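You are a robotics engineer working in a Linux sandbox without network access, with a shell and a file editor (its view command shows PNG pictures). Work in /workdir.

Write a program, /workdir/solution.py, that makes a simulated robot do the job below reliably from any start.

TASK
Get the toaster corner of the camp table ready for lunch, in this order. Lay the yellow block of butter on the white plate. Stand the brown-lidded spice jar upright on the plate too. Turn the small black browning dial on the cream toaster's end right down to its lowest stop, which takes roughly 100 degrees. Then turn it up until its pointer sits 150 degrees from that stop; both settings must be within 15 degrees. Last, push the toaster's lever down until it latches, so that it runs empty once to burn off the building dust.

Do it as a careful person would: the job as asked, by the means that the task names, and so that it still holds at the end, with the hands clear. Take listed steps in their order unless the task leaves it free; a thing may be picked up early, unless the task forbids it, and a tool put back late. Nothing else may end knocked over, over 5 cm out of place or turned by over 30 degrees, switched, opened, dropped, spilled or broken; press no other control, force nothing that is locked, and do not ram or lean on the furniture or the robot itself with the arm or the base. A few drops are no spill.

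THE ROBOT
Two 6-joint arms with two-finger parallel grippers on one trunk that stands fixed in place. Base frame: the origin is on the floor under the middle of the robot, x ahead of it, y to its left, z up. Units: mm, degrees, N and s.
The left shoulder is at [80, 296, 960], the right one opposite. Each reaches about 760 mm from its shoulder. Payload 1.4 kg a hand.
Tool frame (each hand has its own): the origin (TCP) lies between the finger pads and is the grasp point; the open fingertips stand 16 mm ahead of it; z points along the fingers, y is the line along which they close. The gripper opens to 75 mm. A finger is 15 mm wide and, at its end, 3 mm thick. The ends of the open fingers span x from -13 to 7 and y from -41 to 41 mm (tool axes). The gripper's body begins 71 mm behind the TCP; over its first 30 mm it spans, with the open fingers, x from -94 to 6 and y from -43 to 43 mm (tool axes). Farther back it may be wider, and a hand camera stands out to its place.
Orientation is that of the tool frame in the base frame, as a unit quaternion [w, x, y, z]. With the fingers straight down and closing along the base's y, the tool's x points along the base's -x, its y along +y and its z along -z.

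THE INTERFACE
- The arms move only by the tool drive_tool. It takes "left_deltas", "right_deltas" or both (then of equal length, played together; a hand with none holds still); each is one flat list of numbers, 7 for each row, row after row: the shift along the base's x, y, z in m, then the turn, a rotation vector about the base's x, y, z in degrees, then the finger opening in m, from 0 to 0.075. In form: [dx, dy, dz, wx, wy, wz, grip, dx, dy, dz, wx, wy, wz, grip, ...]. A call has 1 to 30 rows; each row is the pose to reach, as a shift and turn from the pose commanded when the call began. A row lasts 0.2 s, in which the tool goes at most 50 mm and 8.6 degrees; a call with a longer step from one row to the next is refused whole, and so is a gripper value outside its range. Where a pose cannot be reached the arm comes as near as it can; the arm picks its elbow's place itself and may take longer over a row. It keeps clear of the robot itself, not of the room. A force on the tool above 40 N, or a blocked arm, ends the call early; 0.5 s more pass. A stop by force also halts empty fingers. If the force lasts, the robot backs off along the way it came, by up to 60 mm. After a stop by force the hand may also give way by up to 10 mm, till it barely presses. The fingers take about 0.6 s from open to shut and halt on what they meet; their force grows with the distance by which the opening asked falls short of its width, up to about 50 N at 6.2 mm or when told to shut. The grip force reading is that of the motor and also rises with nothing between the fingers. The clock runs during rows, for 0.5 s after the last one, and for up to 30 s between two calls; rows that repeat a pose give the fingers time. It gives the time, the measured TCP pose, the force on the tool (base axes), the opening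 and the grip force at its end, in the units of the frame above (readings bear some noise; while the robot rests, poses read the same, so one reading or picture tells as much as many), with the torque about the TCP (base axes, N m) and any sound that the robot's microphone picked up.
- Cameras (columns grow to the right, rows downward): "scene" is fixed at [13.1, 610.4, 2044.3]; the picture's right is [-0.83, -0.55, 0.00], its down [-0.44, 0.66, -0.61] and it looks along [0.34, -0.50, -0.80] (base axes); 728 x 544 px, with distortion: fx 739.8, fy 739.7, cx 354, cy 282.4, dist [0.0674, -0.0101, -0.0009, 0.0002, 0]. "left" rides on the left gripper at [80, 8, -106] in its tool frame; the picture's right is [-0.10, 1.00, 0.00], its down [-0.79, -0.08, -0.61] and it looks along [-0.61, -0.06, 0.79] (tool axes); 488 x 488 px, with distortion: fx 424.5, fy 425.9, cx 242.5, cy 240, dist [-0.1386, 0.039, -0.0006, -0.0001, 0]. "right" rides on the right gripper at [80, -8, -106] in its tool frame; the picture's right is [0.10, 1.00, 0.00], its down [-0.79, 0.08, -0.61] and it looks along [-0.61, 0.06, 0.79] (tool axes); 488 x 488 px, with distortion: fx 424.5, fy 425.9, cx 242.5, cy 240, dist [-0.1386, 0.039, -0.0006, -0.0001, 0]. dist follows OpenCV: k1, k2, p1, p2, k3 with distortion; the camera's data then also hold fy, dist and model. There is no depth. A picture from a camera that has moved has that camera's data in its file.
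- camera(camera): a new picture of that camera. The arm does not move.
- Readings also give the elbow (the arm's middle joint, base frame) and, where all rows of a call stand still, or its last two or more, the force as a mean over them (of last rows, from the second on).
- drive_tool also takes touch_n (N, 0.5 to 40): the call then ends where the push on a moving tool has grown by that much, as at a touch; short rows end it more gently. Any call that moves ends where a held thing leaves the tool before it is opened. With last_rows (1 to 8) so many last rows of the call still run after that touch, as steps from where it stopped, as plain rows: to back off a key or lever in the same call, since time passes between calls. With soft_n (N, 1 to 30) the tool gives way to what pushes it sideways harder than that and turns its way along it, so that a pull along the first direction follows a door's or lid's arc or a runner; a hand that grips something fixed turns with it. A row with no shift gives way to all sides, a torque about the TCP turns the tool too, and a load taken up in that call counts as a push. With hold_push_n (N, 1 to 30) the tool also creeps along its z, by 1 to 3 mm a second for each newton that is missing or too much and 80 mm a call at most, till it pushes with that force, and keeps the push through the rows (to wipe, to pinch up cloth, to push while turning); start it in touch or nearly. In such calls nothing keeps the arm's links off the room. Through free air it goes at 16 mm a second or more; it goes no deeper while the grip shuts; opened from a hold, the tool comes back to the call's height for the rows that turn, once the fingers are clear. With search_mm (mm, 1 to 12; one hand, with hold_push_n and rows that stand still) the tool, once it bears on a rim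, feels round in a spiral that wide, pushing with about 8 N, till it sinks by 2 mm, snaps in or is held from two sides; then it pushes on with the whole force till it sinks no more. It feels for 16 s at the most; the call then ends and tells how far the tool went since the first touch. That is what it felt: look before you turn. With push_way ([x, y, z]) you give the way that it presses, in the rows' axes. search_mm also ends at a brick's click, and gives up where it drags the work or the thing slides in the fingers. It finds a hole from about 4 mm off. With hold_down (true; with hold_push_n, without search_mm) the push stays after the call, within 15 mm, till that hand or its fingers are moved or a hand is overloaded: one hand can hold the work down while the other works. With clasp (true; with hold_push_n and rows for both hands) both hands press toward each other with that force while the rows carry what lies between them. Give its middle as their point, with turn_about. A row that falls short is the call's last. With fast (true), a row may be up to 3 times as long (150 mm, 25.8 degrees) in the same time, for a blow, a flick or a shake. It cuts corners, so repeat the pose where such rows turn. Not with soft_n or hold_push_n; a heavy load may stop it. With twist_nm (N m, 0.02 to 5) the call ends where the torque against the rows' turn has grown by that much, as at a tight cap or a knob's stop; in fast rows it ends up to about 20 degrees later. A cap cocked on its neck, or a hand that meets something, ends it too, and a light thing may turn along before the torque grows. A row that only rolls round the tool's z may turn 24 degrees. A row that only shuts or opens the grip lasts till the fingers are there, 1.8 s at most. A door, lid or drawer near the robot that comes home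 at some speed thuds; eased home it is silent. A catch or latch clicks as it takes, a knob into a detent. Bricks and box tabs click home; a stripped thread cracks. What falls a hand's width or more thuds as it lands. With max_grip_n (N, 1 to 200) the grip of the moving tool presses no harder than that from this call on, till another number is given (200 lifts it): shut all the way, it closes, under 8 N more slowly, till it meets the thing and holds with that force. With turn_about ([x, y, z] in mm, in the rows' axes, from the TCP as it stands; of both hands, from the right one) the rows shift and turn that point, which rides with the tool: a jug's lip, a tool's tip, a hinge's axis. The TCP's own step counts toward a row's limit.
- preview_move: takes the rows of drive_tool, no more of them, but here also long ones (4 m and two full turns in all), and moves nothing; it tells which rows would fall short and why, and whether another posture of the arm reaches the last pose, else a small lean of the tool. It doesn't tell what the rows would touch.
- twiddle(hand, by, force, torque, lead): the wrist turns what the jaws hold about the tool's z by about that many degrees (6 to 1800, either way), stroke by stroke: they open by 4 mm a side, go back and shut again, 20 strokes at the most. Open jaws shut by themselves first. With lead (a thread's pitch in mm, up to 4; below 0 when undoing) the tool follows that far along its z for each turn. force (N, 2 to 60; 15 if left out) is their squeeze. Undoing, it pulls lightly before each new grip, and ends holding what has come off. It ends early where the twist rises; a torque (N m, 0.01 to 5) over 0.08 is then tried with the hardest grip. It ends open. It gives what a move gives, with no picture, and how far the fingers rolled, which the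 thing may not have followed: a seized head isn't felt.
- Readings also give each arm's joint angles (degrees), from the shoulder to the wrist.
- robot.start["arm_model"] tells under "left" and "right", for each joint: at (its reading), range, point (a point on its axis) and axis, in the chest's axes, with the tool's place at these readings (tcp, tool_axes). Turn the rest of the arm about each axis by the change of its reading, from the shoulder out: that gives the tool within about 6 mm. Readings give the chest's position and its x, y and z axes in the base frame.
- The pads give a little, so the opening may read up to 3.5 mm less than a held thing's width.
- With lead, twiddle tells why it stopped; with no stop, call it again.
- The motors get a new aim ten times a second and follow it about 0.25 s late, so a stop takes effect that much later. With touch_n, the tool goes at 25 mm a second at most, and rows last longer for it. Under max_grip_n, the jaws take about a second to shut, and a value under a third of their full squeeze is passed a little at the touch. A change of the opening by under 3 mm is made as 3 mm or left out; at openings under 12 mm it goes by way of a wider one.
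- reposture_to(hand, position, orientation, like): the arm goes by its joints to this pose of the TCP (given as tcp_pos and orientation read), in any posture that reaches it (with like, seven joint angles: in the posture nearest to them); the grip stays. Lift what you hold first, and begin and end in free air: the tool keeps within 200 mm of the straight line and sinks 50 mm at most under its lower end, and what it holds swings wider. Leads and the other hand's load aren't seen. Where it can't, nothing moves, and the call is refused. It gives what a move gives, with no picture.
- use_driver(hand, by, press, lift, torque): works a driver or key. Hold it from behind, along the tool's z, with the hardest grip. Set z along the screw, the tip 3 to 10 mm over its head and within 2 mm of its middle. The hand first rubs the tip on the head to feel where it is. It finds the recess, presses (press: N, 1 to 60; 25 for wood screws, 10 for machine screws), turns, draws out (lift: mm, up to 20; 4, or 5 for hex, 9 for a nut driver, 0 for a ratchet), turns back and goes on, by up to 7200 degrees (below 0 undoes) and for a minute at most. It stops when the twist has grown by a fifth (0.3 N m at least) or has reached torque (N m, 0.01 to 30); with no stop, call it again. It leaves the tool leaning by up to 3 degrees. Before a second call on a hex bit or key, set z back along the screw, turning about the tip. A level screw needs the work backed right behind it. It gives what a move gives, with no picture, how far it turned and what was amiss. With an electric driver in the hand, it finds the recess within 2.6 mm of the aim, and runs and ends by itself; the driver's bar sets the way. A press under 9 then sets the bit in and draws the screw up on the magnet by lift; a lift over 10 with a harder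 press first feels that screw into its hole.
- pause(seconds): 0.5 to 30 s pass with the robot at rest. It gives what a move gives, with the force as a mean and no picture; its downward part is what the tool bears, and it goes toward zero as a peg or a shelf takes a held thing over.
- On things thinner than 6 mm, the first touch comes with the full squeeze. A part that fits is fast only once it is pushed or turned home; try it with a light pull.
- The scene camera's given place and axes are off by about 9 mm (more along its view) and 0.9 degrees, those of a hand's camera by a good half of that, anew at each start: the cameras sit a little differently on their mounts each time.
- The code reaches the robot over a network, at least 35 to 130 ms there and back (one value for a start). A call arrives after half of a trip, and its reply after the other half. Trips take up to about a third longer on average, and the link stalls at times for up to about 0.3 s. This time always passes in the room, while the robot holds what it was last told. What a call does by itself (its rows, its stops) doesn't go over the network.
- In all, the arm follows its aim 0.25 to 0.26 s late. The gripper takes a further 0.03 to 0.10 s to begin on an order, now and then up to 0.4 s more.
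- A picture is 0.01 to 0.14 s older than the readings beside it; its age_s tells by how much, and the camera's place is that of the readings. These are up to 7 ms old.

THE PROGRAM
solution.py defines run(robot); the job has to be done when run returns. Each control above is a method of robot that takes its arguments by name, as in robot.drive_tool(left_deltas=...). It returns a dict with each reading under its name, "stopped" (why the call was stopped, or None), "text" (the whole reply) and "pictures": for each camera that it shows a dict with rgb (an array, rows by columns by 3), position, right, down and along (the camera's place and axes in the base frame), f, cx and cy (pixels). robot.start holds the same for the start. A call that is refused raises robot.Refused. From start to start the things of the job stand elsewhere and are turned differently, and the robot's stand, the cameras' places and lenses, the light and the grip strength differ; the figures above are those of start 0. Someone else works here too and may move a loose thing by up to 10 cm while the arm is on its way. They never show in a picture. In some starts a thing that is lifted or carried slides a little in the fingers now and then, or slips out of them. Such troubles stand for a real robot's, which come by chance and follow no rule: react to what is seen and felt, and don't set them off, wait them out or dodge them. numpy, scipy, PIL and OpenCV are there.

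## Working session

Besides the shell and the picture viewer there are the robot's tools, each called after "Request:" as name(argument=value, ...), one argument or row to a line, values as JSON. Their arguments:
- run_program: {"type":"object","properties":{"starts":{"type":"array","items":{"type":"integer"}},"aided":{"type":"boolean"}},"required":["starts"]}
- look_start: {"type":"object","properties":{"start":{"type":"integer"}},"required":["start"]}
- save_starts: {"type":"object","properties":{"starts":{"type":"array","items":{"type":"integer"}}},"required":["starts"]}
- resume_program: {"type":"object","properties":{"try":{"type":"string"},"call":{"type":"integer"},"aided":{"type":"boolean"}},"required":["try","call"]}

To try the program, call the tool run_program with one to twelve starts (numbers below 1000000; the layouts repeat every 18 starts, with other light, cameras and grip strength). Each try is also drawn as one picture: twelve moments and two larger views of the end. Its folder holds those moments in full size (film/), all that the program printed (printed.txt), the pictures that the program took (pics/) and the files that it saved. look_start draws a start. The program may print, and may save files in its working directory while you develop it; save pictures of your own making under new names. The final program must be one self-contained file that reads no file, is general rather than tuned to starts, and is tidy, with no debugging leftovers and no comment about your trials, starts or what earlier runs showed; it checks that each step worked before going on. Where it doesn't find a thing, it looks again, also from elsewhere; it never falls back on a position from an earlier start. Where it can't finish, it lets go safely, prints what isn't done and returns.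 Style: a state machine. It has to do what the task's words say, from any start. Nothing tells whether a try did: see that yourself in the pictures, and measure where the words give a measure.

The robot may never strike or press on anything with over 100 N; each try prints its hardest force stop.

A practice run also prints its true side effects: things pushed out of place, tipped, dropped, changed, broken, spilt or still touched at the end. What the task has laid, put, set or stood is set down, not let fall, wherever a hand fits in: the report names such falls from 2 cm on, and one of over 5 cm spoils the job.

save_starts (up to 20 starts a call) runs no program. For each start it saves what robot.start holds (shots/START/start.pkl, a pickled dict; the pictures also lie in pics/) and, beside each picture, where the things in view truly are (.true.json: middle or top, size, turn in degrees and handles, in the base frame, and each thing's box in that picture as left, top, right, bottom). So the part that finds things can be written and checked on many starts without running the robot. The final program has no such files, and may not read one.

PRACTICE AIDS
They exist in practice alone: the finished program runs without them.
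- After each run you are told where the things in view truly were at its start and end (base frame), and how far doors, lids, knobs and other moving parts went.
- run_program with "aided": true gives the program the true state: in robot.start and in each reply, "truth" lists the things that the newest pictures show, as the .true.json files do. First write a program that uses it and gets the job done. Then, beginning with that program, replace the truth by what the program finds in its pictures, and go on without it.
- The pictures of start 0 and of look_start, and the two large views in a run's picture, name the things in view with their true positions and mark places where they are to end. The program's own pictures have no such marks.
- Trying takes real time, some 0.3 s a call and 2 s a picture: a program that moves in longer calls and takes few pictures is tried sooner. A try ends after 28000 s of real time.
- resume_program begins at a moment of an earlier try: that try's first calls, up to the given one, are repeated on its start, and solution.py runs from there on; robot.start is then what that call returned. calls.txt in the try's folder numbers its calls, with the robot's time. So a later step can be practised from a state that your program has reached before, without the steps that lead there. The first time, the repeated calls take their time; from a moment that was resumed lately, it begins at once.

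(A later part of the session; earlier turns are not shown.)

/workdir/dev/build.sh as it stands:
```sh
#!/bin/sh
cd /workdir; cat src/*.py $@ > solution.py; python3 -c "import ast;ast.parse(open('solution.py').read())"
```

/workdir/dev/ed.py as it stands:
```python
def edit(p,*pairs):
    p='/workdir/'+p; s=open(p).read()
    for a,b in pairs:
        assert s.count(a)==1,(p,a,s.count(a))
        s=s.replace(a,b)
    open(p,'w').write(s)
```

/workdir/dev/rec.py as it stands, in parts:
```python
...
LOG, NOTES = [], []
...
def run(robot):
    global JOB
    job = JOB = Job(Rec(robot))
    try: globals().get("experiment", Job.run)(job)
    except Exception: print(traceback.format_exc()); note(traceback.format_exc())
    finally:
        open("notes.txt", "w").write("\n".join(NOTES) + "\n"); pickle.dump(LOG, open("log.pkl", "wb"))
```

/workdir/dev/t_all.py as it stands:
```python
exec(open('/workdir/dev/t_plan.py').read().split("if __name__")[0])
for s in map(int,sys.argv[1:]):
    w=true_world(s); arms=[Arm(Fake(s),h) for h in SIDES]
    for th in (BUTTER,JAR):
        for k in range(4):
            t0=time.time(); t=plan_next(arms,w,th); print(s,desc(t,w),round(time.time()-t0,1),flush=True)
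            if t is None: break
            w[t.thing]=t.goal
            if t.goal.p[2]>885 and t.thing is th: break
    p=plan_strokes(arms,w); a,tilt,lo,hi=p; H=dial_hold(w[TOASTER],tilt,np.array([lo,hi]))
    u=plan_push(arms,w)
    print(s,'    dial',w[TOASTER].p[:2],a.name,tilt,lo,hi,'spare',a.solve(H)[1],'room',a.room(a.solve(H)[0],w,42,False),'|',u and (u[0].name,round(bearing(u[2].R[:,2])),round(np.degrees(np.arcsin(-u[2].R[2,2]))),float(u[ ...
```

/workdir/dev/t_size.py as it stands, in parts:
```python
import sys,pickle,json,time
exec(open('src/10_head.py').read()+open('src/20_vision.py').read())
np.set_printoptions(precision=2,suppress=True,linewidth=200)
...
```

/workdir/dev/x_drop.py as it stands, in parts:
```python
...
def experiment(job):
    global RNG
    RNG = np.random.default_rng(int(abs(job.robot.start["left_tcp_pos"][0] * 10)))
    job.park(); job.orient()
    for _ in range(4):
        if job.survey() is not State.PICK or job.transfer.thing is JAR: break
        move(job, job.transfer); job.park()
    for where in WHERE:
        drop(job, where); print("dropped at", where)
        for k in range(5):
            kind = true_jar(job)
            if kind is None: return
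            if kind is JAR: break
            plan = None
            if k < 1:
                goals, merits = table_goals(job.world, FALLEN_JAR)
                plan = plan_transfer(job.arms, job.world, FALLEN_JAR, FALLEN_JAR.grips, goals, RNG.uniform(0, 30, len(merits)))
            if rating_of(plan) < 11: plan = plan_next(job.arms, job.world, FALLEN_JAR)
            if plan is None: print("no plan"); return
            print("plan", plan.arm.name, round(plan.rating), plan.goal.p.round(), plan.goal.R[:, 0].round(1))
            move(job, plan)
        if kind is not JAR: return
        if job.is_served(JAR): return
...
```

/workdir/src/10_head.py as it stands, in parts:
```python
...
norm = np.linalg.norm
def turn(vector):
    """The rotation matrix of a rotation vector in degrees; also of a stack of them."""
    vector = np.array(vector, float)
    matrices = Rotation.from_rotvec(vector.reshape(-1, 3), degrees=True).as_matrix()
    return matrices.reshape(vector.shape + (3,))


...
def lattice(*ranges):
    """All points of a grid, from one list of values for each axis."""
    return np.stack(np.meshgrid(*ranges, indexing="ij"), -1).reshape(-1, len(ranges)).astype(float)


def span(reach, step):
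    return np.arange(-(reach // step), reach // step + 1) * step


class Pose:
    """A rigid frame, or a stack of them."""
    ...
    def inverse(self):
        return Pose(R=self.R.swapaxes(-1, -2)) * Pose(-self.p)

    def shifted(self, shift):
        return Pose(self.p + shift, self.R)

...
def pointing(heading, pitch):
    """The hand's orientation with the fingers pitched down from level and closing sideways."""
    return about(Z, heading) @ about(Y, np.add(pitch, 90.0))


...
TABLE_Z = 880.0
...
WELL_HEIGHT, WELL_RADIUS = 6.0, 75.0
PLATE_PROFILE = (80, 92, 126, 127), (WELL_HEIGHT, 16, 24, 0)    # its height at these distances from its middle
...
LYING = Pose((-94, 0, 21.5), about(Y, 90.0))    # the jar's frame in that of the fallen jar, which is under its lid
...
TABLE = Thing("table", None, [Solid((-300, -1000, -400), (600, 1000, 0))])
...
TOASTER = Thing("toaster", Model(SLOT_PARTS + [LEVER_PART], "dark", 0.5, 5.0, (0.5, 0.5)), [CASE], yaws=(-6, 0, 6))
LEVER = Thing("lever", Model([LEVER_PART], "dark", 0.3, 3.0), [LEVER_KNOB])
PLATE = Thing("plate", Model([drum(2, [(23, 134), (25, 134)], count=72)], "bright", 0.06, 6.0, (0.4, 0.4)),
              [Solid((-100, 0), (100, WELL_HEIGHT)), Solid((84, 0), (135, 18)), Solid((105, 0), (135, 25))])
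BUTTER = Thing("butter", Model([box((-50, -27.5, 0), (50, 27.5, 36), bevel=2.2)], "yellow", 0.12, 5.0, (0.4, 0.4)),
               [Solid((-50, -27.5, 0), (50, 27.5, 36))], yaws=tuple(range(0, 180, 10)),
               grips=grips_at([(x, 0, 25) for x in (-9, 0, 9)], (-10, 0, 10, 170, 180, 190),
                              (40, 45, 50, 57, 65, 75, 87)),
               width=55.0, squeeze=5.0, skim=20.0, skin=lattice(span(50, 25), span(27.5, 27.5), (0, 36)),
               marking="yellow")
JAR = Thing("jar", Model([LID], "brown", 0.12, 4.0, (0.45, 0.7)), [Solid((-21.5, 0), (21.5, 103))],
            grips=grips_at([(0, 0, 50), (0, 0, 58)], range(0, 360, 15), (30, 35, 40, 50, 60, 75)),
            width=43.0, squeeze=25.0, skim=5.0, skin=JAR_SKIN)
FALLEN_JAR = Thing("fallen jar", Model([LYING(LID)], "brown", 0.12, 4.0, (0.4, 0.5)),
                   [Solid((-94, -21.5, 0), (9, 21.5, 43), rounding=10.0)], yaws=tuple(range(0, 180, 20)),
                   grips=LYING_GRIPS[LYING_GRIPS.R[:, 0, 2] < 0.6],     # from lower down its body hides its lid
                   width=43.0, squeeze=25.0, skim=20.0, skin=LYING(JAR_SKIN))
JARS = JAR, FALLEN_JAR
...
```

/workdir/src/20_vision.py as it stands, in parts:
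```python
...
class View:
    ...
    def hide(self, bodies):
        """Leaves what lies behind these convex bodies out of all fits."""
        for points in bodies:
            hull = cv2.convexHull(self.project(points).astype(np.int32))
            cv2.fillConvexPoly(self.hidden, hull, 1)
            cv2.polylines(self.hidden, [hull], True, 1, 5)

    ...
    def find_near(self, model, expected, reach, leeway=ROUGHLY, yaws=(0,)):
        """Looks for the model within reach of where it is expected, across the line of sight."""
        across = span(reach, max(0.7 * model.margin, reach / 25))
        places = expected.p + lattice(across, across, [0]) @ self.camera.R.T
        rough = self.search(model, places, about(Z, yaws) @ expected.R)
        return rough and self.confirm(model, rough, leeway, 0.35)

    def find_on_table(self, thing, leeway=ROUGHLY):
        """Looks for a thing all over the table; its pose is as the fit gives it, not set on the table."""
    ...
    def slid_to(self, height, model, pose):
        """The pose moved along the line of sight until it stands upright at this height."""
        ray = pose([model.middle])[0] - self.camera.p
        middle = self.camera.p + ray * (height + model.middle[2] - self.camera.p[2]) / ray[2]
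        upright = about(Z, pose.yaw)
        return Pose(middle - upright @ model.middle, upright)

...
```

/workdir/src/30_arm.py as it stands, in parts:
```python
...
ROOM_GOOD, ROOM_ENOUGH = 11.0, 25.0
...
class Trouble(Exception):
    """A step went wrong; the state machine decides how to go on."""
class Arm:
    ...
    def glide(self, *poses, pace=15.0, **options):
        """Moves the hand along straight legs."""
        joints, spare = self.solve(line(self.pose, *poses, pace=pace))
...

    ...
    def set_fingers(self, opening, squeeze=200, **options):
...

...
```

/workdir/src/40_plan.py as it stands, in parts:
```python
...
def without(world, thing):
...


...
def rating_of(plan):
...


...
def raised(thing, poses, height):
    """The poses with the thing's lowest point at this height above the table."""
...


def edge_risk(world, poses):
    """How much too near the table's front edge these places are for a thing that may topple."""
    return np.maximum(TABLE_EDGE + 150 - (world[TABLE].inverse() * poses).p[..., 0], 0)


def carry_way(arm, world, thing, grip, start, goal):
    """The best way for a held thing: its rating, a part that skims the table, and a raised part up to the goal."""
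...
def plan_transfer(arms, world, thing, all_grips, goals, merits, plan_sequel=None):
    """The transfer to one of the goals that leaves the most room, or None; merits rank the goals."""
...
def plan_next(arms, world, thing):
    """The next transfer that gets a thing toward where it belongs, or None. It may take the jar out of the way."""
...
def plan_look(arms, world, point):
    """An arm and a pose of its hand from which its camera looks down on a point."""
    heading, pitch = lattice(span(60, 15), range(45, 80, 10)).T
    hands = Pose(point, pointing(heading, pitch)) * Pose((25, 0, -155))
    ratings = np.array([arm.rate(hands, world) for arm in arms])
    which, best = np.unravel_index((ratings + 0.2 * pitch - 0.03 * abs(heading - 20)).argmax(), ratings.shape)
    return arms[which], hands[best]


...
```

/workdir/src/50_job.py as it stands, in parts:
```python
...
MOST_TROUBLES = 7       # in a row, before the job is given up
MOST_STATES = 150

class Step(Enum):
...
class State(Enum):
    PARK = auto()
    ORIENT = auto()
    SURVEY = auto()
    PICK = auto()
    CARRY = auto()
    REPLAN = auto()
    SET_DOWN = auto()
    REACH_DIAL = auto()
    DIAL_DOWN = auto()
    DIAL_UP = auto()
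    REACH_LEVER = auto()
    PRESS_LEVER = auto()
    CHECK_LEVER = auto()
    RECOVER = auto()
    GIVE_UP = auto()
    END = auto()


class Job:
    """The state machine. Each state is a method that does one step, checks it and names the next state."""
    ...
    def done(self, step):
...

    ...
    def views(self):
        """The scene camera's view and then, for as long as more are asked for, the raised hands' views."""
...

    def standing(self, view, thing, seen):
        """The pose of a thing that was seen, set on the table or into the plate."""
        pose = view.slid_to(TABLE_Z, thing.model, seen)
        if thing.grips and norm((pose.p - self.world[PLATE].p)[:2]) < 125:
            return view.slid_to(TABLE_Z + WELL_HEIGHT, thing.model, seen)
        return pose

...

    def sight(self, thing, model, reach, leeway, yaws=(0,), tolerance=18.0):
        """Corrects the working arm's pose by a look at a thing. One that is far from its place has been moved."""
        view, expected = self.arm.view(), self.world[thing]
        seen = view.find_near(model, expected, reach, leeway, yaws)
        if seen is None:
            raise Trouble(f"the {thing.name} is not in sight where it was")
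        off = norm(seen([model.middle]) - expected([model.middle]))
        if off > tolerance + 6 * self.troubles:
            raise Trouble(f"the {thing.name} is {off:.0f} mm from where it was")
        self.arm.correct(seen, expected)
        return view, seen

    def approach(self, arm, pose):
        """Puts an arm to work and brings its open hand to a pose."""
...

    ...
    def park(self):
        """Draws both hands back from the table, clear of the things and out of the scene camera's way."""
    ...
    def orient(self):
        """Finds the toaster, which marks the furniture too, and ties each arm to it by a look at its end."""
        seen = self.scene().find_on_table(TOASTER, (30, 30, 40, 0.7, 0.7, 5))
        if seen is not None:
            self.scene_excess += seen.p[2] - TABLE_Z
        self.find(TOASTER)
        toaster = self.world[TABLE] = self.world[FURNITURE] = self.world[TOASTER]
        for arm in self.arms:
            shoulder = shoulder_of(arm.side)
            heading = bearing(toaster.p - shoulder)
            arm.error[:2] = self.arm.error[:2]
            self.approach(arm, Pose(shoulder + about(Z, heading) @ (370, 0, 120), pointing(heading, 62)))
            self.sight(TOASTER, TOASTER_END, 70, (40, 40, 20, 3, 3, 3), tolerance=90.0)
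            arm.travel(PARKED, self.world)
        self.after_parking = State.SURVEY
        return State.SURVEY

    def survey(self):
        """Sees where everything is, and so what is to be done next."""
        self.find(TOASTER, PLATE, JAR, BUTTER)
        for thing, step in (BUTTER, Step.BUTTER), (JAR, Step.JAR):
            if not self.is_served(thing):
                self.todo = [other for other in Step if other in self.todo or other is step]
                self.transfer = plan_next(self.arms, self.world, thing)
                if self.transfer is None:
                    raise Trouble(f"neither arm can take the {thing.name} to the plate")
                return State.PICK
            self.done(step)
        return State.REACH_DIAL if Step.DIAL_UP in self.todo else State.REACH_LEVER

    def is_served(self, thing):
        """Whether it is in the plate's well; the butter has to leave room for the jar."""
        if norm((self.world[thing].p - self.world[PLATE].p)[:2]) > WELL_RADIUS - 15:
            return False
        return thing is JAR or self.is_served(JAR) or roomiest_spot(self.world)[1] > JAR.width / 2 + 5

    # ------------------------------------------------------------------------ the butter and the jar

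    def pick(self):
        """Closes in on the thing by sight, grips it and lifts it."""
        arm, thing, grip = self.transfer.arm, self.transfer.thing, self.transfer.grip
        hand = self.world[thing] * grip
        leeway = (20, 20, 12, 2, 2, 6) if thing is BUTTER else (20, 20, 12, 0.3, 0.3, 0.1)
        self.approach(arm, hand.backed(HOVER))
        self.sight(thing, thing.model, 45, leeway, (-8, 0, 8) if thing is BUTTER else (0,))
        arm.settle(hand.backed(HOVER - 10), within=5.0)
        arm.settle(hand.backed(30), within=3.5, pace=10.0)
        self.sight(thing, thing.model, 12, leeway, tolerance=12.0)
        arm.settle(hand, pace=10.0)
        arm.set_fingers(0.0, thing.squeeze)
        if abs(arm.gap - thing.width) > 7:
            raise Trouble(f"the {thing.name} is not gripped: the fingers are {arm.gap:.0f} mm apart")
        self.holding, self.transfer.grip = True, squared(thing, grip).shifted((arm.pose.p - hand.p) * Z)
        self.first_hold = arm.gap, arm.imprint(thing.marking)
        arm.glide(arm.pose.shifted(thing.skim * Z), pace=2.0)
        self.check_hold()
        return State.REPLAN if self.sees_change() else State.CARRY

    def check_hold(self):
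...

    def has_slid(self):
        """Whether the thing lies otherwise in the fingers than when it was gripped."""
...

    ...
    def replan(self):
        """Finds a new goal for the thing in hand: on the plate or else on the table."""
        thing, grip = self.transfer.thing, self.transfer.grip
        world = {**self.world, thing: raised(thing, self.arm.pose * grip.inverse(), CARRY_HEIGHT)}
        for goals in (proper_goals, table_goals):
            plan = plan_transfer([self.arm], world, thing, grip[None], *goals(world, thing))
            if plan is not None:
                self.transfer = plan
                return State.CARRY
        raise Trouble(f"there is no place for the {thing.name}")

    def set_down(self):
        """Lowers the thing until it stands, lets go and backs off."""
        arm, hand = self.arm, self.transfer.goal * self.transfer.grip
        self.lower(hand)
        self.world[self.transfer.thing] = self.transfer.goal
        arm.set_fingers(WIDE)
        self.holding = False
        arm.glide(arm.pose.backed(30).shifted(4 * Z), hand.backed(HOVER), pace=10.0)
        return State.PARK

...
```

```bash
cd /workdir; python3 - <<'E'
exec(open('dev/ed.py').read())
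edit('src/10_head.py',('''"brown", 0.12, 4.0, (0.4, 0.5))''','''"brown", 0.12, 4.0, (0.35, 0.45))'''))
edit('src/40_plan.py',
('''def edge_risk(world, poses):''','''def resting(plate, thing, pose):
    """The pose tilted about the thing's seen part, and raised or lowered, until it rests on the table or the plate."""
    pivot = pose([thing.model.middle])[0]
    poses = Pose(pivot, turn(lattice(span(24, 2), span(24, 2), [0]))) * pose.shifted(-pivot)
    points = poses(thing.skin)
    ground = TABLE_Z + np.interp(norm(points[..., :2] - plate.p[:2], axis=-1), *PLATE_PROFILE)
    lifts = (ground - points[..., 2]).max(-1)
    lowest = (points[..., 2].mean(-1) + lifts).argmin()
    return poses[lowest].shifted(lifts[lowest] * Z)


def edge_risk(world, poses):'''),
('''hands = Pose(point, pointing(heading, pitch)) * Pose((25, 0, -155))''','''hands = Pose(point, pointing(heading, pitch)) * Pose((35, 0, -150))'''))
p='/workdir/src/50_job.py'; s=open(p).read()
a=s.index('    def standing(self'); b=s.index('    def sight(self')
s=s[:a]+'''    def grounded(self, view, thing, seen):
        """The pose of a thing that was seen, moved along the line of sight onto the table or the plate."""
        pose, middle = view.slid_to(TABLE_Z, thing.model, seen), [thing.model.middle]
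        for _ in range(3 if thing.grips else 0):
            height = resting(self.world[PLATE], thing, pose)(middle)[0, 2] - thing.model.middle[2]
            pose = view.slid_to(height, thing.model, seen)
        return resting(self.world[PLATE], thing, pose) if thing.grips else pose

    def note(self, thing, pose):
        if thing in JARS:
            self.world = without(without(self.world, JAR), FALLEN_JAR)
        if thing is FALLEN_JAR and (pose * LYING).R[2, 2] > 0.7:
            thing, pose = JAR, pose * LYING
        self.world[thing] = pose
        if thing is TOASTER:
            self.world[LEVER] = pose

    def find(self, *things):
        """Looks for the things, in this order and from one place after another, until all are found."""
        missing = list(things)
        for view in self.views():
            for thing in things:
                if thing is BUTTER and JAR in self.world:
                    view.hide([self.world[JAR](JAR.skin)])
                if thing in missing and (PLATE not in missing or not thing.grips):
                    seen = view.find_on_table(thing)
                    if seen is not None:
                        self.note(thing, self.grounded(view, thing, seen))
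                        missing.remove(thing)
            if not missing:
                return
        raise Trouble(f"the {missing[0].name} is nowhere in sight")

    def refind(self, view, thing, reach):
        """The pose of a thing within reach of where it was, or None."""
        seen = view.find_near(thing.model, self.world[thing], reach) if thing in self.world else None
        return seen and self.grounded(view, thing, seen)

    def sees_change(self):
        """Looks, with a thing in hand, whether any of the others has been moved."""
        view, held, changed = self.scene(), self.transfer.thing, False
        view.hide([(self.arm.pose * self.transfer.grip.inverse())(1.2 * held.skin)])
        for thing in (PLATE, JAR, BUTTER):
            pose = thing is not held and self.refind(view, thing, 110)
            if pose and norm(pose.p - self.world[thing].p) > 12:
                self.world[thing], changed = pose, True
        return changed

'''+s[b:]
a=s.index('    def survey(self'); b=s.index('    def is_served(self')
s=s[:a]+'''    def survey(self):
        """Sees where everything is. From afar a fallen jar can pass for a standing one, so a moved one is inspected."""
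        self.find(TOASTER, PLATE, BUTTER)
        pose = self.refind(self.scene(), JAR, 25)
        if pose is None or (self.troubles > 1 and Step.JAR in self.todo):
            return State.INSPECT
        self.note(JAR, pose)
        return State.CHOOSE

    def inspect(self):
        """Seeks the jar from close above, where it seems to be and then all over, and sees how it stands or lies."""
        scene = self.scene()
        guesses = [(jar, scene.find_on_table(jar)) for jar in JARS]
        lids = [pose([jar.model.middle])[0] for jar, pose in guesses if pose]
        lids = lids or [self.world[jar]([jar.model.middle])[0] for jar in JARS if jar in self.world]
        for spot in [np.mean(lids, axis=0), *self.world[TABLE](lattice((-190, -100), (-140, 0, 140, 260), [30]))]:
            self.approach(*plan_look(self.arms, self.world, spot))
            view = self.arm.view()
            self.park()
            for jar in JARS:
                seen = view.find_on_table(jar)
                if seen is not None:
                    self.note(jar, self.grounded(view, jar, seen))
                    return State.CHOOSE
        raise Trouble("the jar is nowhere in sight")

    def choose(self):
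        """Decides by where the things are what is to be done next."""
        for thing, step in (FALLEN_JAR, Step.JAR), (BUTTER, Step.BUTTER), (JAR, Step.JAR):
            if thing in self.world:
                if self.is_served(thing):
                    self.done(step)
                    continue
                self.todo = [other for other in Step if other in self.todo or other is step]
                self.transfer = plan_next(self.arms, self.world, thing)
                if self.transfer is None:
                    raise Trouble(f"neither arm can take the {thing.name} where it belongs")
                return State.PICK
        return State.REACH_DIAL if Step.DIAL_UP in self.todo else State.REACH_LEVER

'''+s[b:]
open(p,'w').write(s)
edit('src/50_job.py',
('''    SURVEY = auto()
''','''    SURVEY = auto()
    INSPECT = auto()
    CHOOSE = auto()
'''),
('''        if norm((self.world[thing].p - self.world[PLATE].p)[:2]) > WELL_RADIUS - 15:''','''        if thing is FALLEN_JAR or norm((self.world[thing].p - self.world[PLATE].p)[:2]) > WELL_RADIUS - 15:'''),
('''        self.find(TOASTER)
''','''        self.find(TOASTER, PLATE, JAR)
'''),
('''        self.world[self.transfer.thing] = self.transfer.goal
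''','''        self.note(self.transfer.thing, self.transfer.goal)
'''),
('''MOST_STATES = 150''','''MOST_STATES = 200'''))
E
grep -n "def orient" -A18 src/50_job.py
```

```text
178:    def orient(self):
179-        """Finds the toaster, which marks the furniture too, and ties each arm to it by a look at its end."""
180-        seen = self.scene().find_on_table(TOASTER, (30, 30, 40, 0.7, 0.7, 5))
181-        if seen is not None:
182-            self.scene_excess += seen.p[2] - TABLE_Z
183-        self.find(TOASTER, PLATE, JAR)
184-        toaster = self.world[TABLE] = self.world[FURNITURE] = self.world[TOASTER]
185-        for arm in self.arms:
186-            shoulder = shoulder_of(arm.side)
187-            heading = bearing(toaster.p - shoulder)
188-            arm.error[:2] = self.arm.error[:2]
189-            self.approach(arm, Pose(shoulder + about(Z, heading) @ (370, 0, 120), pointing(heading, 62)))
190-            self.sight(TOASTER, TOASTER_END, 70, (40, 40, 20, 3, 3, 3), tolerance=90.0)
191-            arm.travel(PARKED, self.world)
192-        self.after_parking = State.SURVEY
193-        return State.SURVEY
194-
195-    def survey(self):
196-        """Sees where everything is. From afar a fallen jar can pass for a standing one, so a moved one is inspected."""
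```

```bash
cd /workdir; python3 - <<'E'
exec(open('dev/ed.py').read())
edit('src/50_job.py',
('''        self.find(TOASTER, PLATE, JAR)
''','''        self.find(TOASTER)
'''),
('''        self.after_parking = State.SURVEY
        return State.SURVEY
''','''        self.after_parking = State.SURVEY
        self.find(PLATE, JAR)
        return State.SURVEY
'''),
('''        for spot in [np.mean(lids, axis=0), *self.world[TABLE](lattice((-190, -100), (-140, 0, 140, 260), [30]))]:
''','''        spots = self.world[TABLE](lattice((-190, -100), (-140, 0, 140, 260), [30]))
        for spot in [np.mean(lids, axis=0), *spots] if lids else spots:
'''),
('''        """Finds a new goal for the thing in hand: on the plate or else on the table."""''','''        """Finds a new goal for the thing in hand: where it belongs, if it is its turn, or else on the table."""'''),
('''        for goals in (proper_goals, table_goals):
            plan = plan_transfer([self.arm], world, thing, grip[None], *goals(world, thing))
            if plan is not None:
                self.transfer = plan
                return State.CARRY
        raise Trouble(f"there is no place for the {thing.name}")
''','''        plan = None
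        for goals in (proper_goals, table_goals) if thing is not JAR or self.is_served(BUTTER) else (table_goals,):
            if rating_of(plan) < ROOM_GOOD:
                plan = plan_transfer([self.arm], world, thing, grip[None], *goals(world, thing)) or plan
        if plan is None:
            raise Trouble(f"there is no place for the {thing.name}")
        self.transfer = plan
        return State.CARRY
'''))
E
cat > dev/x_slip.py <<'E'


def truth_of(reply, name):
    return next((t for t in reply.get("truth") or [] if t["name"] == name), None)
_carry = Job.carry
def _slip_carry(job):
    t = job.transfer; arm = t.arm
    if DROPS.get(t.thing) and t.goal.p[2] > 883:
        where = DROPS[t.thing].pop(0)
        _, low, high = carry_way(arm, job.world, t.thing, t.grip, arm.pose * t.grip.inverse(), t.goal)
        if len(low.p) > 1: arm.glide(*low[1:] * t.grip)
        arm.glide(*high[:max(1, int(where * len(high.p)))] * t.grip)
        print("DROP", t.thing.name, where); note("DROP", t.thing.name, where)
        arm.set_fingers(t.thing.width + 8); arm.set_fingers(0.0, t.thing.squeeze - 0.1); job.check_hold()
        if job.has_slid():
            print("slid"); t.goal = raised(t.thing, arm.pose * t.grip.inverse(), 0.0); return State.SET_DOWN
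    return _carry(job)
Job.carry = _slip_carry
_choose = Job.choose
def _choose2(job):
    job.scene(); r = LOG[-1]["reply"]; P = truth_of(r, "dinner plate"); out = []
    for th, n in ((BUTTER, "butter"), (JAR, "lid"), (FALLEN_JAR, "lid")):
        T = truth_of(r, n)
        if th in job.world and T and P:
            w = job.world[th]
            out.append(f"{th.name} rel plate {(w([th.model.middle])[0] - job.world[PLATE].p - 12 * Z).round()} true {np.array(T['centre']) - P['centre']} yaw {w.yaw:.0f}/{T['yaw']} tilt {np.degrees(np.arccos(w.R[2, 2])):.0f}/{T['tilt']}")
    print("   ", " | ".join(out))
    s = _choose(job)
    if s is State.PICK: t = job.transfer; print("    plan", t.thing.name, t.arm.name, round(t.rating), (t.goal.p - job.world[PLATE].p).round())
    return s if s is State.PICK else State.END
Job.choose = _choose2
def experiment(job):
    global DROPS
    rng = np.random.default_rng(int(abs(job.robot.start["left_tcp_pos"][0] * 10)) + SEED)
    DROPS = {BUTTER: [round(rng.uniform(0.2, 0.9), 2)], JAR: [round(rng.uniform(0.3, 1), 2), 0.0]}
    job.run()
SEED = 0
E
dev/build.sh dev/rec.py dev/x_slip.py; (python3 dev/t_all.py 3 5 7 9 11 13 15 > /tmp/a1.txt 2>&1 &  python3 dev/t_all.py 0 2 4 6 8 10 12 14 16 > /tmp/a0.txt 2>&1; wait); cat /tmp/a0.txt /tmp/a1.txt | sort -n -s -k1,1 | grep -v dial | sed 's/array//' | cut -c1-130
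```

```text
0 butter left  r  20 pitch 50 z25 sh -0 sk  0 head   11->   10 sp  27, 175 at[-4.9 27.6] way 19 low4 high10 h42 gate123 0.6
0 jar right r  25 pitch 35 z58 sh  0 sk  0 head   30->   75 sp 139,  56 at[  8. -36.] way 22 low9 high7 h42 gate125 0.3
2 butter right r  19 pitch 57 z25 sh -0 sk  0 head   54->   20 sp 104,  54 at('TABLE', ([486.3,  30. ])) way 25 low9 high1 h20 gat
2 butter left  r  21 pitch 50 z25 sh -0 sk  0 head   20->   20 sp  69, 160 at[-9.6 26.3] way 24 low1 high11 h42 gate95 0.5
2 jar left  r  19 pitch 40 z50 sh  0 sk -0 head  -30->  -30 sp  57, 162 at[ 20. -32.] way 21 low10 high8 h42 gate104 0.4
3 butter left  r  15 pitch 45 z25 sh -0 sk  0 head  -78->  -20 sp  18,  63 at('TABLE', ([581.3,  30. ])) way 11 low13 high1 h20 ga
3 butter left  r  21 pitch 50 z25 sh -0 sk  0 head  -20->  -20 sp  42, 107 at[ 9.6 26.3] way 24 low1 high11 h42 gate140 0.3
3 jar left  r  25 pitch 35 z58 sh  0 sk -0 head  -30->   45 sp  54,  89 at[-20. -32.] way 21 low11 high7 h42 gate144 0.6
4 butter left  r  21 pitch 50 z25 sh  0 sk  0 head  -13->  -10 sp 102, 153 at[ 4.9 27.6] way 24 low3 high11 h42 gate61 0.5
4 jar right r  25 pitch 35 z58 sh  0 sk  0 head   45->   45 sp 130,  50 at[ -8. -36.] way 23 low4 high8 h42 gate140 0.3
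5 butter left  r  21 pitch 50 z25 sh  0 sk  0 head  -56->  -20 sp  69, 173 at[ 9.6 26.3] way 24 low2 high12 h42 gate97 0.6
5 jar right r  25 pitch 35 z58 sh  0 sk  0 head   30->   45 sp 101, 127 at[-20. -32.] way 21 low9 high7 h42 gate123 0.5
6 butter right r  17 pitch 65 z25 sh  0 sk  0 head   67->   20 sp  67,  37 at('TABLE', ([531.3, -70. ])) way 25 low11 high1 h20 ga
6 butter right r  21 pitch 50 z25 sh  0 sk  0 head   20->   40 sp 101,  38 at[-18.   21.4] way 24 low1 high11 h42 gate140 0.4
6 jar right r  19 pitch 40 z50 sh  0 sk  0 head    0->    0 sp 181,  35 at[ 24. -28.] way 18 low9 high7 h42 gate192 0.4
7 butter right r  21 pitch 45 z25 sh -0 sk  0 head  -12->  -20 sp  92, 104 at('TABLE', ([491.3, -70. ])) way 25 low5 high1 h20 gat
7 butter left  r  21 pitch 50 z25 sh -0 sk  0 head  -20->  -20 sp  53,  82 at[ 9.6 26.3] way 23 low1 high11 h42 gate50 0.4
7 jar right r  25 pitch 35 z58 sh  0 sk  0 head    0->   45 sp 137,  61 at[-20. -32.] way 21 low10 high8 h42 gate206 0.4
8 butter left  r  21 pitch 50 z25 sh -0 sk  0 head   27->   20 sp  43, 160 at[-9.6 26.3] way 24 low2 high12 h42 gate83 0.3
8 jar left  r  19 pitch 40 z50 sh  0 sk -0 head  -30->  -30 sp  75, 162 at[ 20. -32.] way 21 low9 high7 h42 gate141 0.3
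9 butter right r  21 pitch 50 z25 sh  0 sk  0 head   36->   40 sp 122,  35 at[-18.   21.4] way 21 low5 high11 h42 gate46 0.5
9 jar right r  19 pitch 40 z50 sh  0 sk  0 head    0->    0 sp 160,  31 at[ 24. -28.] way 15 low8 high8 h42 gate142 0.4
10 butter left  r  21 pitch 50 z25 sh  0 sk  0 head  -14->  -10 sp  84, 177 at[ 4.9 27.6] way 23 low2 high10 h42 gate58 0.6
10 jar right r  25 pitch 35 z58 sh  0 sk  0 head   15->   45 sp 176, 103 at[ -8. -36.] way 22 low9 high7 h42 gate146 0.2
11 butter right r  13 pitch 65 z25 sh  0 sk  0 head  -29->  -20 sp  30,  57 at('TABLE', ([441.3, -20. ])) way  9 low1 high7 h42 ga
11 butter left  r  21 pitch 50 z25 sh  0 sk  0 head  -20->  -20 sp 118, 158 at[ 9.6 26.3] way 24 low1 high11 h42 gate50 0.7
11 jar right r  25 pitch 35 z58 sh  0 sk  0 head   30->   45 sp 131,  81 at[-20. -32.] way 21 low8 high8 h42 gate154 0.5
12 butter left  r  19 pitch 57 z25 sh  0 sk  0 head  -78->  -20 sp  74,  78 at[ 9.6 26.3] way 24 low2 high12 h42 gate28 0.4
12 jar left  r  25 pitch 35 z58 sh  0 sk -0 head  -30->   45 sp  54,  89 at[-20. -32.] way 21 low11 high7 h42 gate147 0.5
13 butter left  r  21 pitch 50 z25 sh -0 sk  0 head  -58->  -10 sp 121, 147 at[ 4.9 27.6] way 24 low2 high12 h42 gate21 0.4
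13 jar right r  25 pitch 30 z58 sh  0 sk  0 head   45->   45 sp  93,  35 at[ -8. -36.] way 21 low4 high8 h42 gate122 0.3
14 butter left  r  15 pitch 45 z25 sh -9 sk  0 head  -13->  -10 sp 143, 122 at[ 4.9 27.6] way 24 low2 high12 h42 gate122 0.5
14 jar right r  25 pitch 35 z58 sh  0 sk  0 head   45->   45 sp 182,  64 at[ -8. -36.] way 23 low7 high7 h42 gate151 0.4
15 butter left  r  21 pitch 50 z25 sh  0 sk  0 head  -81->  -20 sp  84, 138 at[ 9.6 26.3] way 24 low3 high13 h42 gate25 0.4
15 jar right r  25 pitch 35 z58 sh  0 sk  0 head   45->   45 sp 149,  91 at[-20. -32.] way 22 low4 high8 h42 gate129 0.3
16 butter left  r  17 pitch 50 z25 sh -0 sk 10 head  -75->  -20 sp  28, 145 at[ 9.6 26.3] way 16 low2 high16 h42 gate80 0.4
16 jar right r  25 pitch 35 z58 sh  0 sk  0 head   45->   45 sp 153, 103 at[-20. -32.] way 22 low8 high8 h42 gate117 0.2
```

Request:
run_program(
  starts=[4,16],
  aided=true,
)

```text
start 4: the program ran to its end; ended at 271 s after 98 calls; force stops 0; side effects: butter was let fall 4 cm into its place; picture: runs/021_start4/film.png
truly, at the start (base frame, mm): butter middle [439.0, -37.0, 898.0], turned -13.0 degrees; dinner plate middle [512.0, 184.0, 892.0], turned 93.0 degrees; spice jar middle [543.0, -68.0, 930.0], turned -31.0 degrees; toaster browning dial middle [662.0, 20.0, 918.0], turned to 100.0 degrees (shut 0.0, open 250.0); toaster lever middle [771.0, 50.0, 1006.0], slid to -0.0 (shut 0.0, open 76.0); microwave power dial middle [380.0, 426.0, 1074.0], turned to 180.0 degrees (shut 0.0, open 180.0); lid middle [543.0, -68.0, 974.0], turned -31.0 degrees; microwave door middle [408.0, 656.0, 1021.0], turned to 0.0 degrees (shut 0.0, open 100.0); toaster cancel button middle [665.0, 80.0, 918.0], slid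 to -0.0 (shut 0.0, open 2.0)
truly, at the end (base frame, mm): butter middle [452.0, 27.0, 898.0], turned -12.0 degrees; dinner plate middle [512.0, 184.0, 892.0], turned 93.0 degrees; spice jar middle [543.0, -68.0, 930.0], turned -31.0 degrees; toaster browning dial middle [662.0, 20.0, 918.0], turned to 100.0 degrees (shut 0.0, open 250.0); toaster lever middle [771.0, 50.0, 1006.0], slid to -0.0 (shut 0.0, open 76.0); microwave timer dial middle [380.0, 426.0, 977.0], turned to 0.0 degrees (shut 0.0, open 300.0); microwave power dial middle [380.0, 426.0, 1074.0], turned to 180.0 degrees (shut 0.0, open 180.0); microwave door middle [408.0, 656.0, 1021.0], turned to 0.0 degrees (shut 0.0, open 100.0); lid middle [543.0, -68.0, 974.0], turned -31.0 degrees
truly, parts that move: toaster browning dial turns from 0 (shut) to 250 (open) degrees: 100 at the start, 100 to 100 on the way, 100 at the end; toaster lever slides from 0 (shut) to 76 (open) mm: -0 at the start, -0 to -0 on the way, -0 at the end; microwave power dial turns from 0 (shut) to 180 (open) degrees: 180 at the start, 180 to 180 on the way, 180 at the end; microwave door turns from 0 (shut) to 100 (open) degrees: 0 at the start, 0 to 0 on the way, 0 at the end; toaster cancel button slides from 0 (shut) to 2 (open) mm: -0 at the start, -0 to -0 on the way, -0 at the end; microwave timer dial turns from 0 (shut) to 300 (open) degrees: 0 at the start, 0 to 0 on the way, 0 at the end
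    butter rel plate [ -74. -220.    6.] true [ -73. -221.    6.] yaw 168/-13.0 tilt 0/0 | jar rel plate [  29. -250.   84.] true [  31. -252.   82.] yaw -6/-31.0 tilt 0/0
    plan butter left 21 [ 5. 28.  6.]
DROP butter 0.26
CARRY: the butter has slipped out of the fingers
    butter rel plate [ -60. -156.    6.] true [ -60. -157.    6.] yaw 167/-12.0 tilt 0/0 | jar rel plate [  29. -251.   84.] true [  31. -252.   82.] yaw -9/-31.0 tilt 0/0
CHOOSE: neither arm can take the butter where it belongs
    butter rel plate [ -60. -156.    6.] true [ -60. -157.    6.] yaw 167/-12.0 tilt 0/0 | jar rel plate [  23. -251.   84.] true [  31. -252.   82.] yaw 6/-31.0 tilt 0/0
CHOOSE: neither arm can take the butter where it belongs
    butter rel plate [ -60. -156.    6.] true [ -60. -157.    6.] yaw 167/-12.0 tilt 0/0 | jar rel plate [  23. -251.   84.] true [  31. -252.   82.] yaw -2/-31.0 tilt 0/0
CHOOSE: neither arm can take the butter where it belongs
    butter rel plate [ -61. -156.    6.] true [ -60. -157.    6.] yaw 167/-12.0 tilt 0/0 | jar rel plate [  22. -251.   84.] true [  31. -252.   82.] yaw 3/-31.0 tilt 0/0
CHOOSE: neither arm can take the butter where it belongs
    butter rel plate [ -60. -156.    6.] true [ -60. -157.    6.] yaw 167/-12.0 tilt 0/0 | jar rel plate [  22. -251.   84.] true [  31. -252.   82.] yaw 2/-31.0 tilt 0/0
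CHOOSE: neither arm can take the butter where it belongs
solution.py:1497: RuntimeWarning: invalid value encountered in arccos
  out.append(f"{th.name} rel plate {(w([th.model.middle])[0] - job.world[PLATE].p - 12 * Z).round()} true {np.array(T['centre']) - P['centre']} yaw {w.yaw:.0f}/{T['yaw']} tilt {np.degrees(np.arccos(w.R[2, 2])):.0f}/{T['tilt']}")
    butter rel plate [ -60. -156.    6.] true [ -60. -157.    6.] yaw 167/-12.0 tilt nan/0 | jar rel plate [  23. -251.   84.] true [  31. -252.   82.] yaw 6/-31.0 tilt 0/0
CHOOSE: neither arm can take the butter where it belongs
not done: butter laid on the plate; spice jar stood on the plate; dial turned down to its stop; dial turned up by 150 degrees; lever latched

start 16: the program ran to its end; ended at 590 s after 223 calls; force stops 0; side effects: none; picture: runs/021_start16/film.png
truly, at the start (base frame, mm): butter middle [487.0, -97.0, 898.0], turned 95.0 degrees; dinner plate middle [500.0, 123.0, 892.0], turned 178.0 degrees; spice jar middle [537.0, -207.0, 930.0], turned 65.0 degrees; toaster browning dial middle [662.0, -80.0, 918.0], turned to 100.0 degrees (shut 0.0, open 250.0); toaster lever middle [771.0, -50.0, 1006.0], slid to -0.0 (shut 0.0, open 76.0); microwave door middle [408.0, 556.0, 1021.0], turned to 0.0 degrees (shut 0.0, open 100.0); microwave power dial middle [380.0, 327.0, 1074.0], turned to 180.0 degrees (shut 0.0, open 180.0); microwave timer dial middle [380.0, 327.0, 977.0], turned to 0.0 degrees (shut 0.0, open 300.0); lid middle [537.0, -207.0, 974.0], turned 65.0 degrees; microwave turntable middle [573.0, 548.0, 928.0], turned to 0.0 degrees (shut 0.0, open 90.0)
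truly, at the end (base frame, mm): butter middle [512.0, 145.0, 904.0], turned 156.0 degrees; dinner plate middle [500.0, 123.0, 892.0], turned 178.0 degrees; spice jar middle [493.0, 90.0, 936.0], turned 52.0 degrees; toaster browning dial middle [662.0, -80.0, 918.0], turned to 100.0 degrees (shut 0.0, open 250.0); toaster lever middle [771.0, -50.0, 1006.0], slid to -0.0 (shut 0.0, open 76.0); microwave timer dial middle [380.0, 327.0, 977.0], turned to 0.0 degrees (shut 0.0, open 300.0); microwave power dial middle [380.0, 327.0, 1074.0], turned to 180.0 degrees (shut 0.0, open 180.0); microwave door middle [408.0, 556.0, 1021.0], turned to 0.0 degrees (shut 0.0, open 100.0); lid middle [493.0, 90.0, 981.0], turned 52.0 degrees
truly, parts that move: toaster browning dial turns from 0 (shut) to 250 (open) degrees: 100 at the start, 100 to 100 on the way, 100 at the end; toaster lever slides from 0 (shut) to 76 (open) mm: -0 at the start, -0 to -0 on the way, -0 at the end; microwave door turns from 0 (shut) to 100 (open) degrees: 0 at the start, 0 to 0 on the way, 0 at the end; microwave power dial turns from 0 (shut) to 180 (open) degrees: 180 at the start, 180 to 180 on the way, 180 at the end; microwave timer dial turns from 0 (shut) to 300 (open) degrees: 0 at the start, 0 to 0 on the way, 0 at the end; microwave turntable turns from 0 (shut) to 90 (open) degrees: 0 at the start, 0 to 0 on the way, 0 at the end; toaster cancel button slides from 0 (shut) to 2 (open) mm: -0 at the start, -0 to -0 on the way, -0 at the end
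.0 tilt 0/0
    plan butter left 14 [14. 24.  6.]
    butter rel plate [11. 21. 12.] true [12. 22. 12.] yaw 156/156.0 tilt 0/0 | jar rel plate [  27. -331.   84.] true [  37. -330.   82.] yaw -13/65.0 tilt 0/0
done: butter laid on the plate
    plan jar right 24 [-16. -36.   6.]
DROP jar 0.33
slid
solution.py:1497: RuntimeWarning: invalid value encountered in arccos
  out.append(f"{th.name} rel plate {(w([th.model.middle])[0] - job.world[PLATE].p - 12 * Z).round()} true {np.array(T['centre']) - P['centre']} yaw {w.yaw:.0f}/{T['yaw']} tilt {np.degrees(np.arccos(w.R[2, 2])):.0f}/{T['tilt']}")
    butter rel plate [11. 21. 12.] true [12. 22. 12.] yaw 156/156.0 tilt nan/0
    plan jar right 20 [-16. -36.   6.]
DROP jar 0.0
slid
    butter rel plate [11. 21. 12.] true [12. 22. 12.] yaw 156/156.0 tilt 0/0
    plan jar right 15 [-16. -36.   6.]
    butter rel plate [-186.  203.    6.] true [12. 22. 12.] yaw -3/156.0 tilt 0/0 | jar rel plate [-10. -34.  90.] true [ -7. -33.  89.] yaw -14/52.0 tilt 0/0
CHOOSE: neither arm can take the butter where it belongs
    butter rel plate [-187.  203.    6.] true [12. 22. 12.] yaw -2/156.0 tilt 0/0 | jar rel plate [-10. -34.  90.] true [ -7. -33.  89.] yaw -13/52.0 tilt 0/0
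CHOOSE: neither arm can take the butter where it belongs
    butter rel plate [-186.  203.    6.] true [12. 22. 12.] yaw -3/156.0 tilt 0/0 | jar rel plate [-17. -36.  90.] true [ -7. -33.  89.] yaw -2/52.0 tilt 0/0
CHOOSE: neither arm can take the butter where it belongs
    butter rel plate [-187.  203.    6.] true [12. 22. 12.] yaw -3/156.0 tilt 0/0 | jar rel plate [-18. -36.  90.] true [ -7. -33.  89.] yaw -1/52.0 tilt 0/0
CHOOSE: neither arm can take the butter where it belongs
    butter rel plate [-186.  203.    6.] true [12. 22. 12.] yaw -3/156.0 tilt 0/0 | jar rel plate [-18. -36.  90.] true [ -7. -33.  89.] yaw -2/52.0 tilt 0/0
CHOOSE: neither arm can take the butter where it belongs
    butter rel plate [-186.  203.    6.] true [12. 22. 12.] yaw -3/156.0 tilt 0/0 | jar rel plate [-17. -36.  90.] true [ -7. -33.  89.] yaw -0/52.0 tilt 0/0
CHOOSE: neither arm can take the butter where it belongs
    butter rel plate [-187.  203.    6.] true [12. 22. 12.] yaw -3/156.0 tilt 0/0 | jar rel plate [-18. -35.  90.] true [ -7. -33.  89.] yaw -0/52.0 tilt nan/0
CHOOSE: neither arm can take the butter where it belongs
not done: butter laid on the plate; spice jar stood on the plate; dial turned down to its stop; dial turned up by 150 degrees; lever latched
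```

```bash
cd /workdir; ls; wc -l src/*; ls runs | tail -20; cat dev/build.sh
```

```text
dev
pics
runs
shots
solution.py
src
start0
  229 src/10_head.py
  186 src/20_vision.py
  271 src/30_arm.py
  251 src/40_plan.py
  471 src/50_job.py
 1408 total
014_start7
015_start0
016_start1
016_start11
016_start2
016_start6
017_start11
017_start17
017_start5
017_start8
018_start10
018_start5
019_start12
019_start13
019_start15
019_start17
020_start10
020_start14
021_start16
021_start4
#!/bin/sh
cd /workdir; cat src/*.py $@ > solution.py; python3 -c "import ast;ast.parse(open('solution.py').read())"
```

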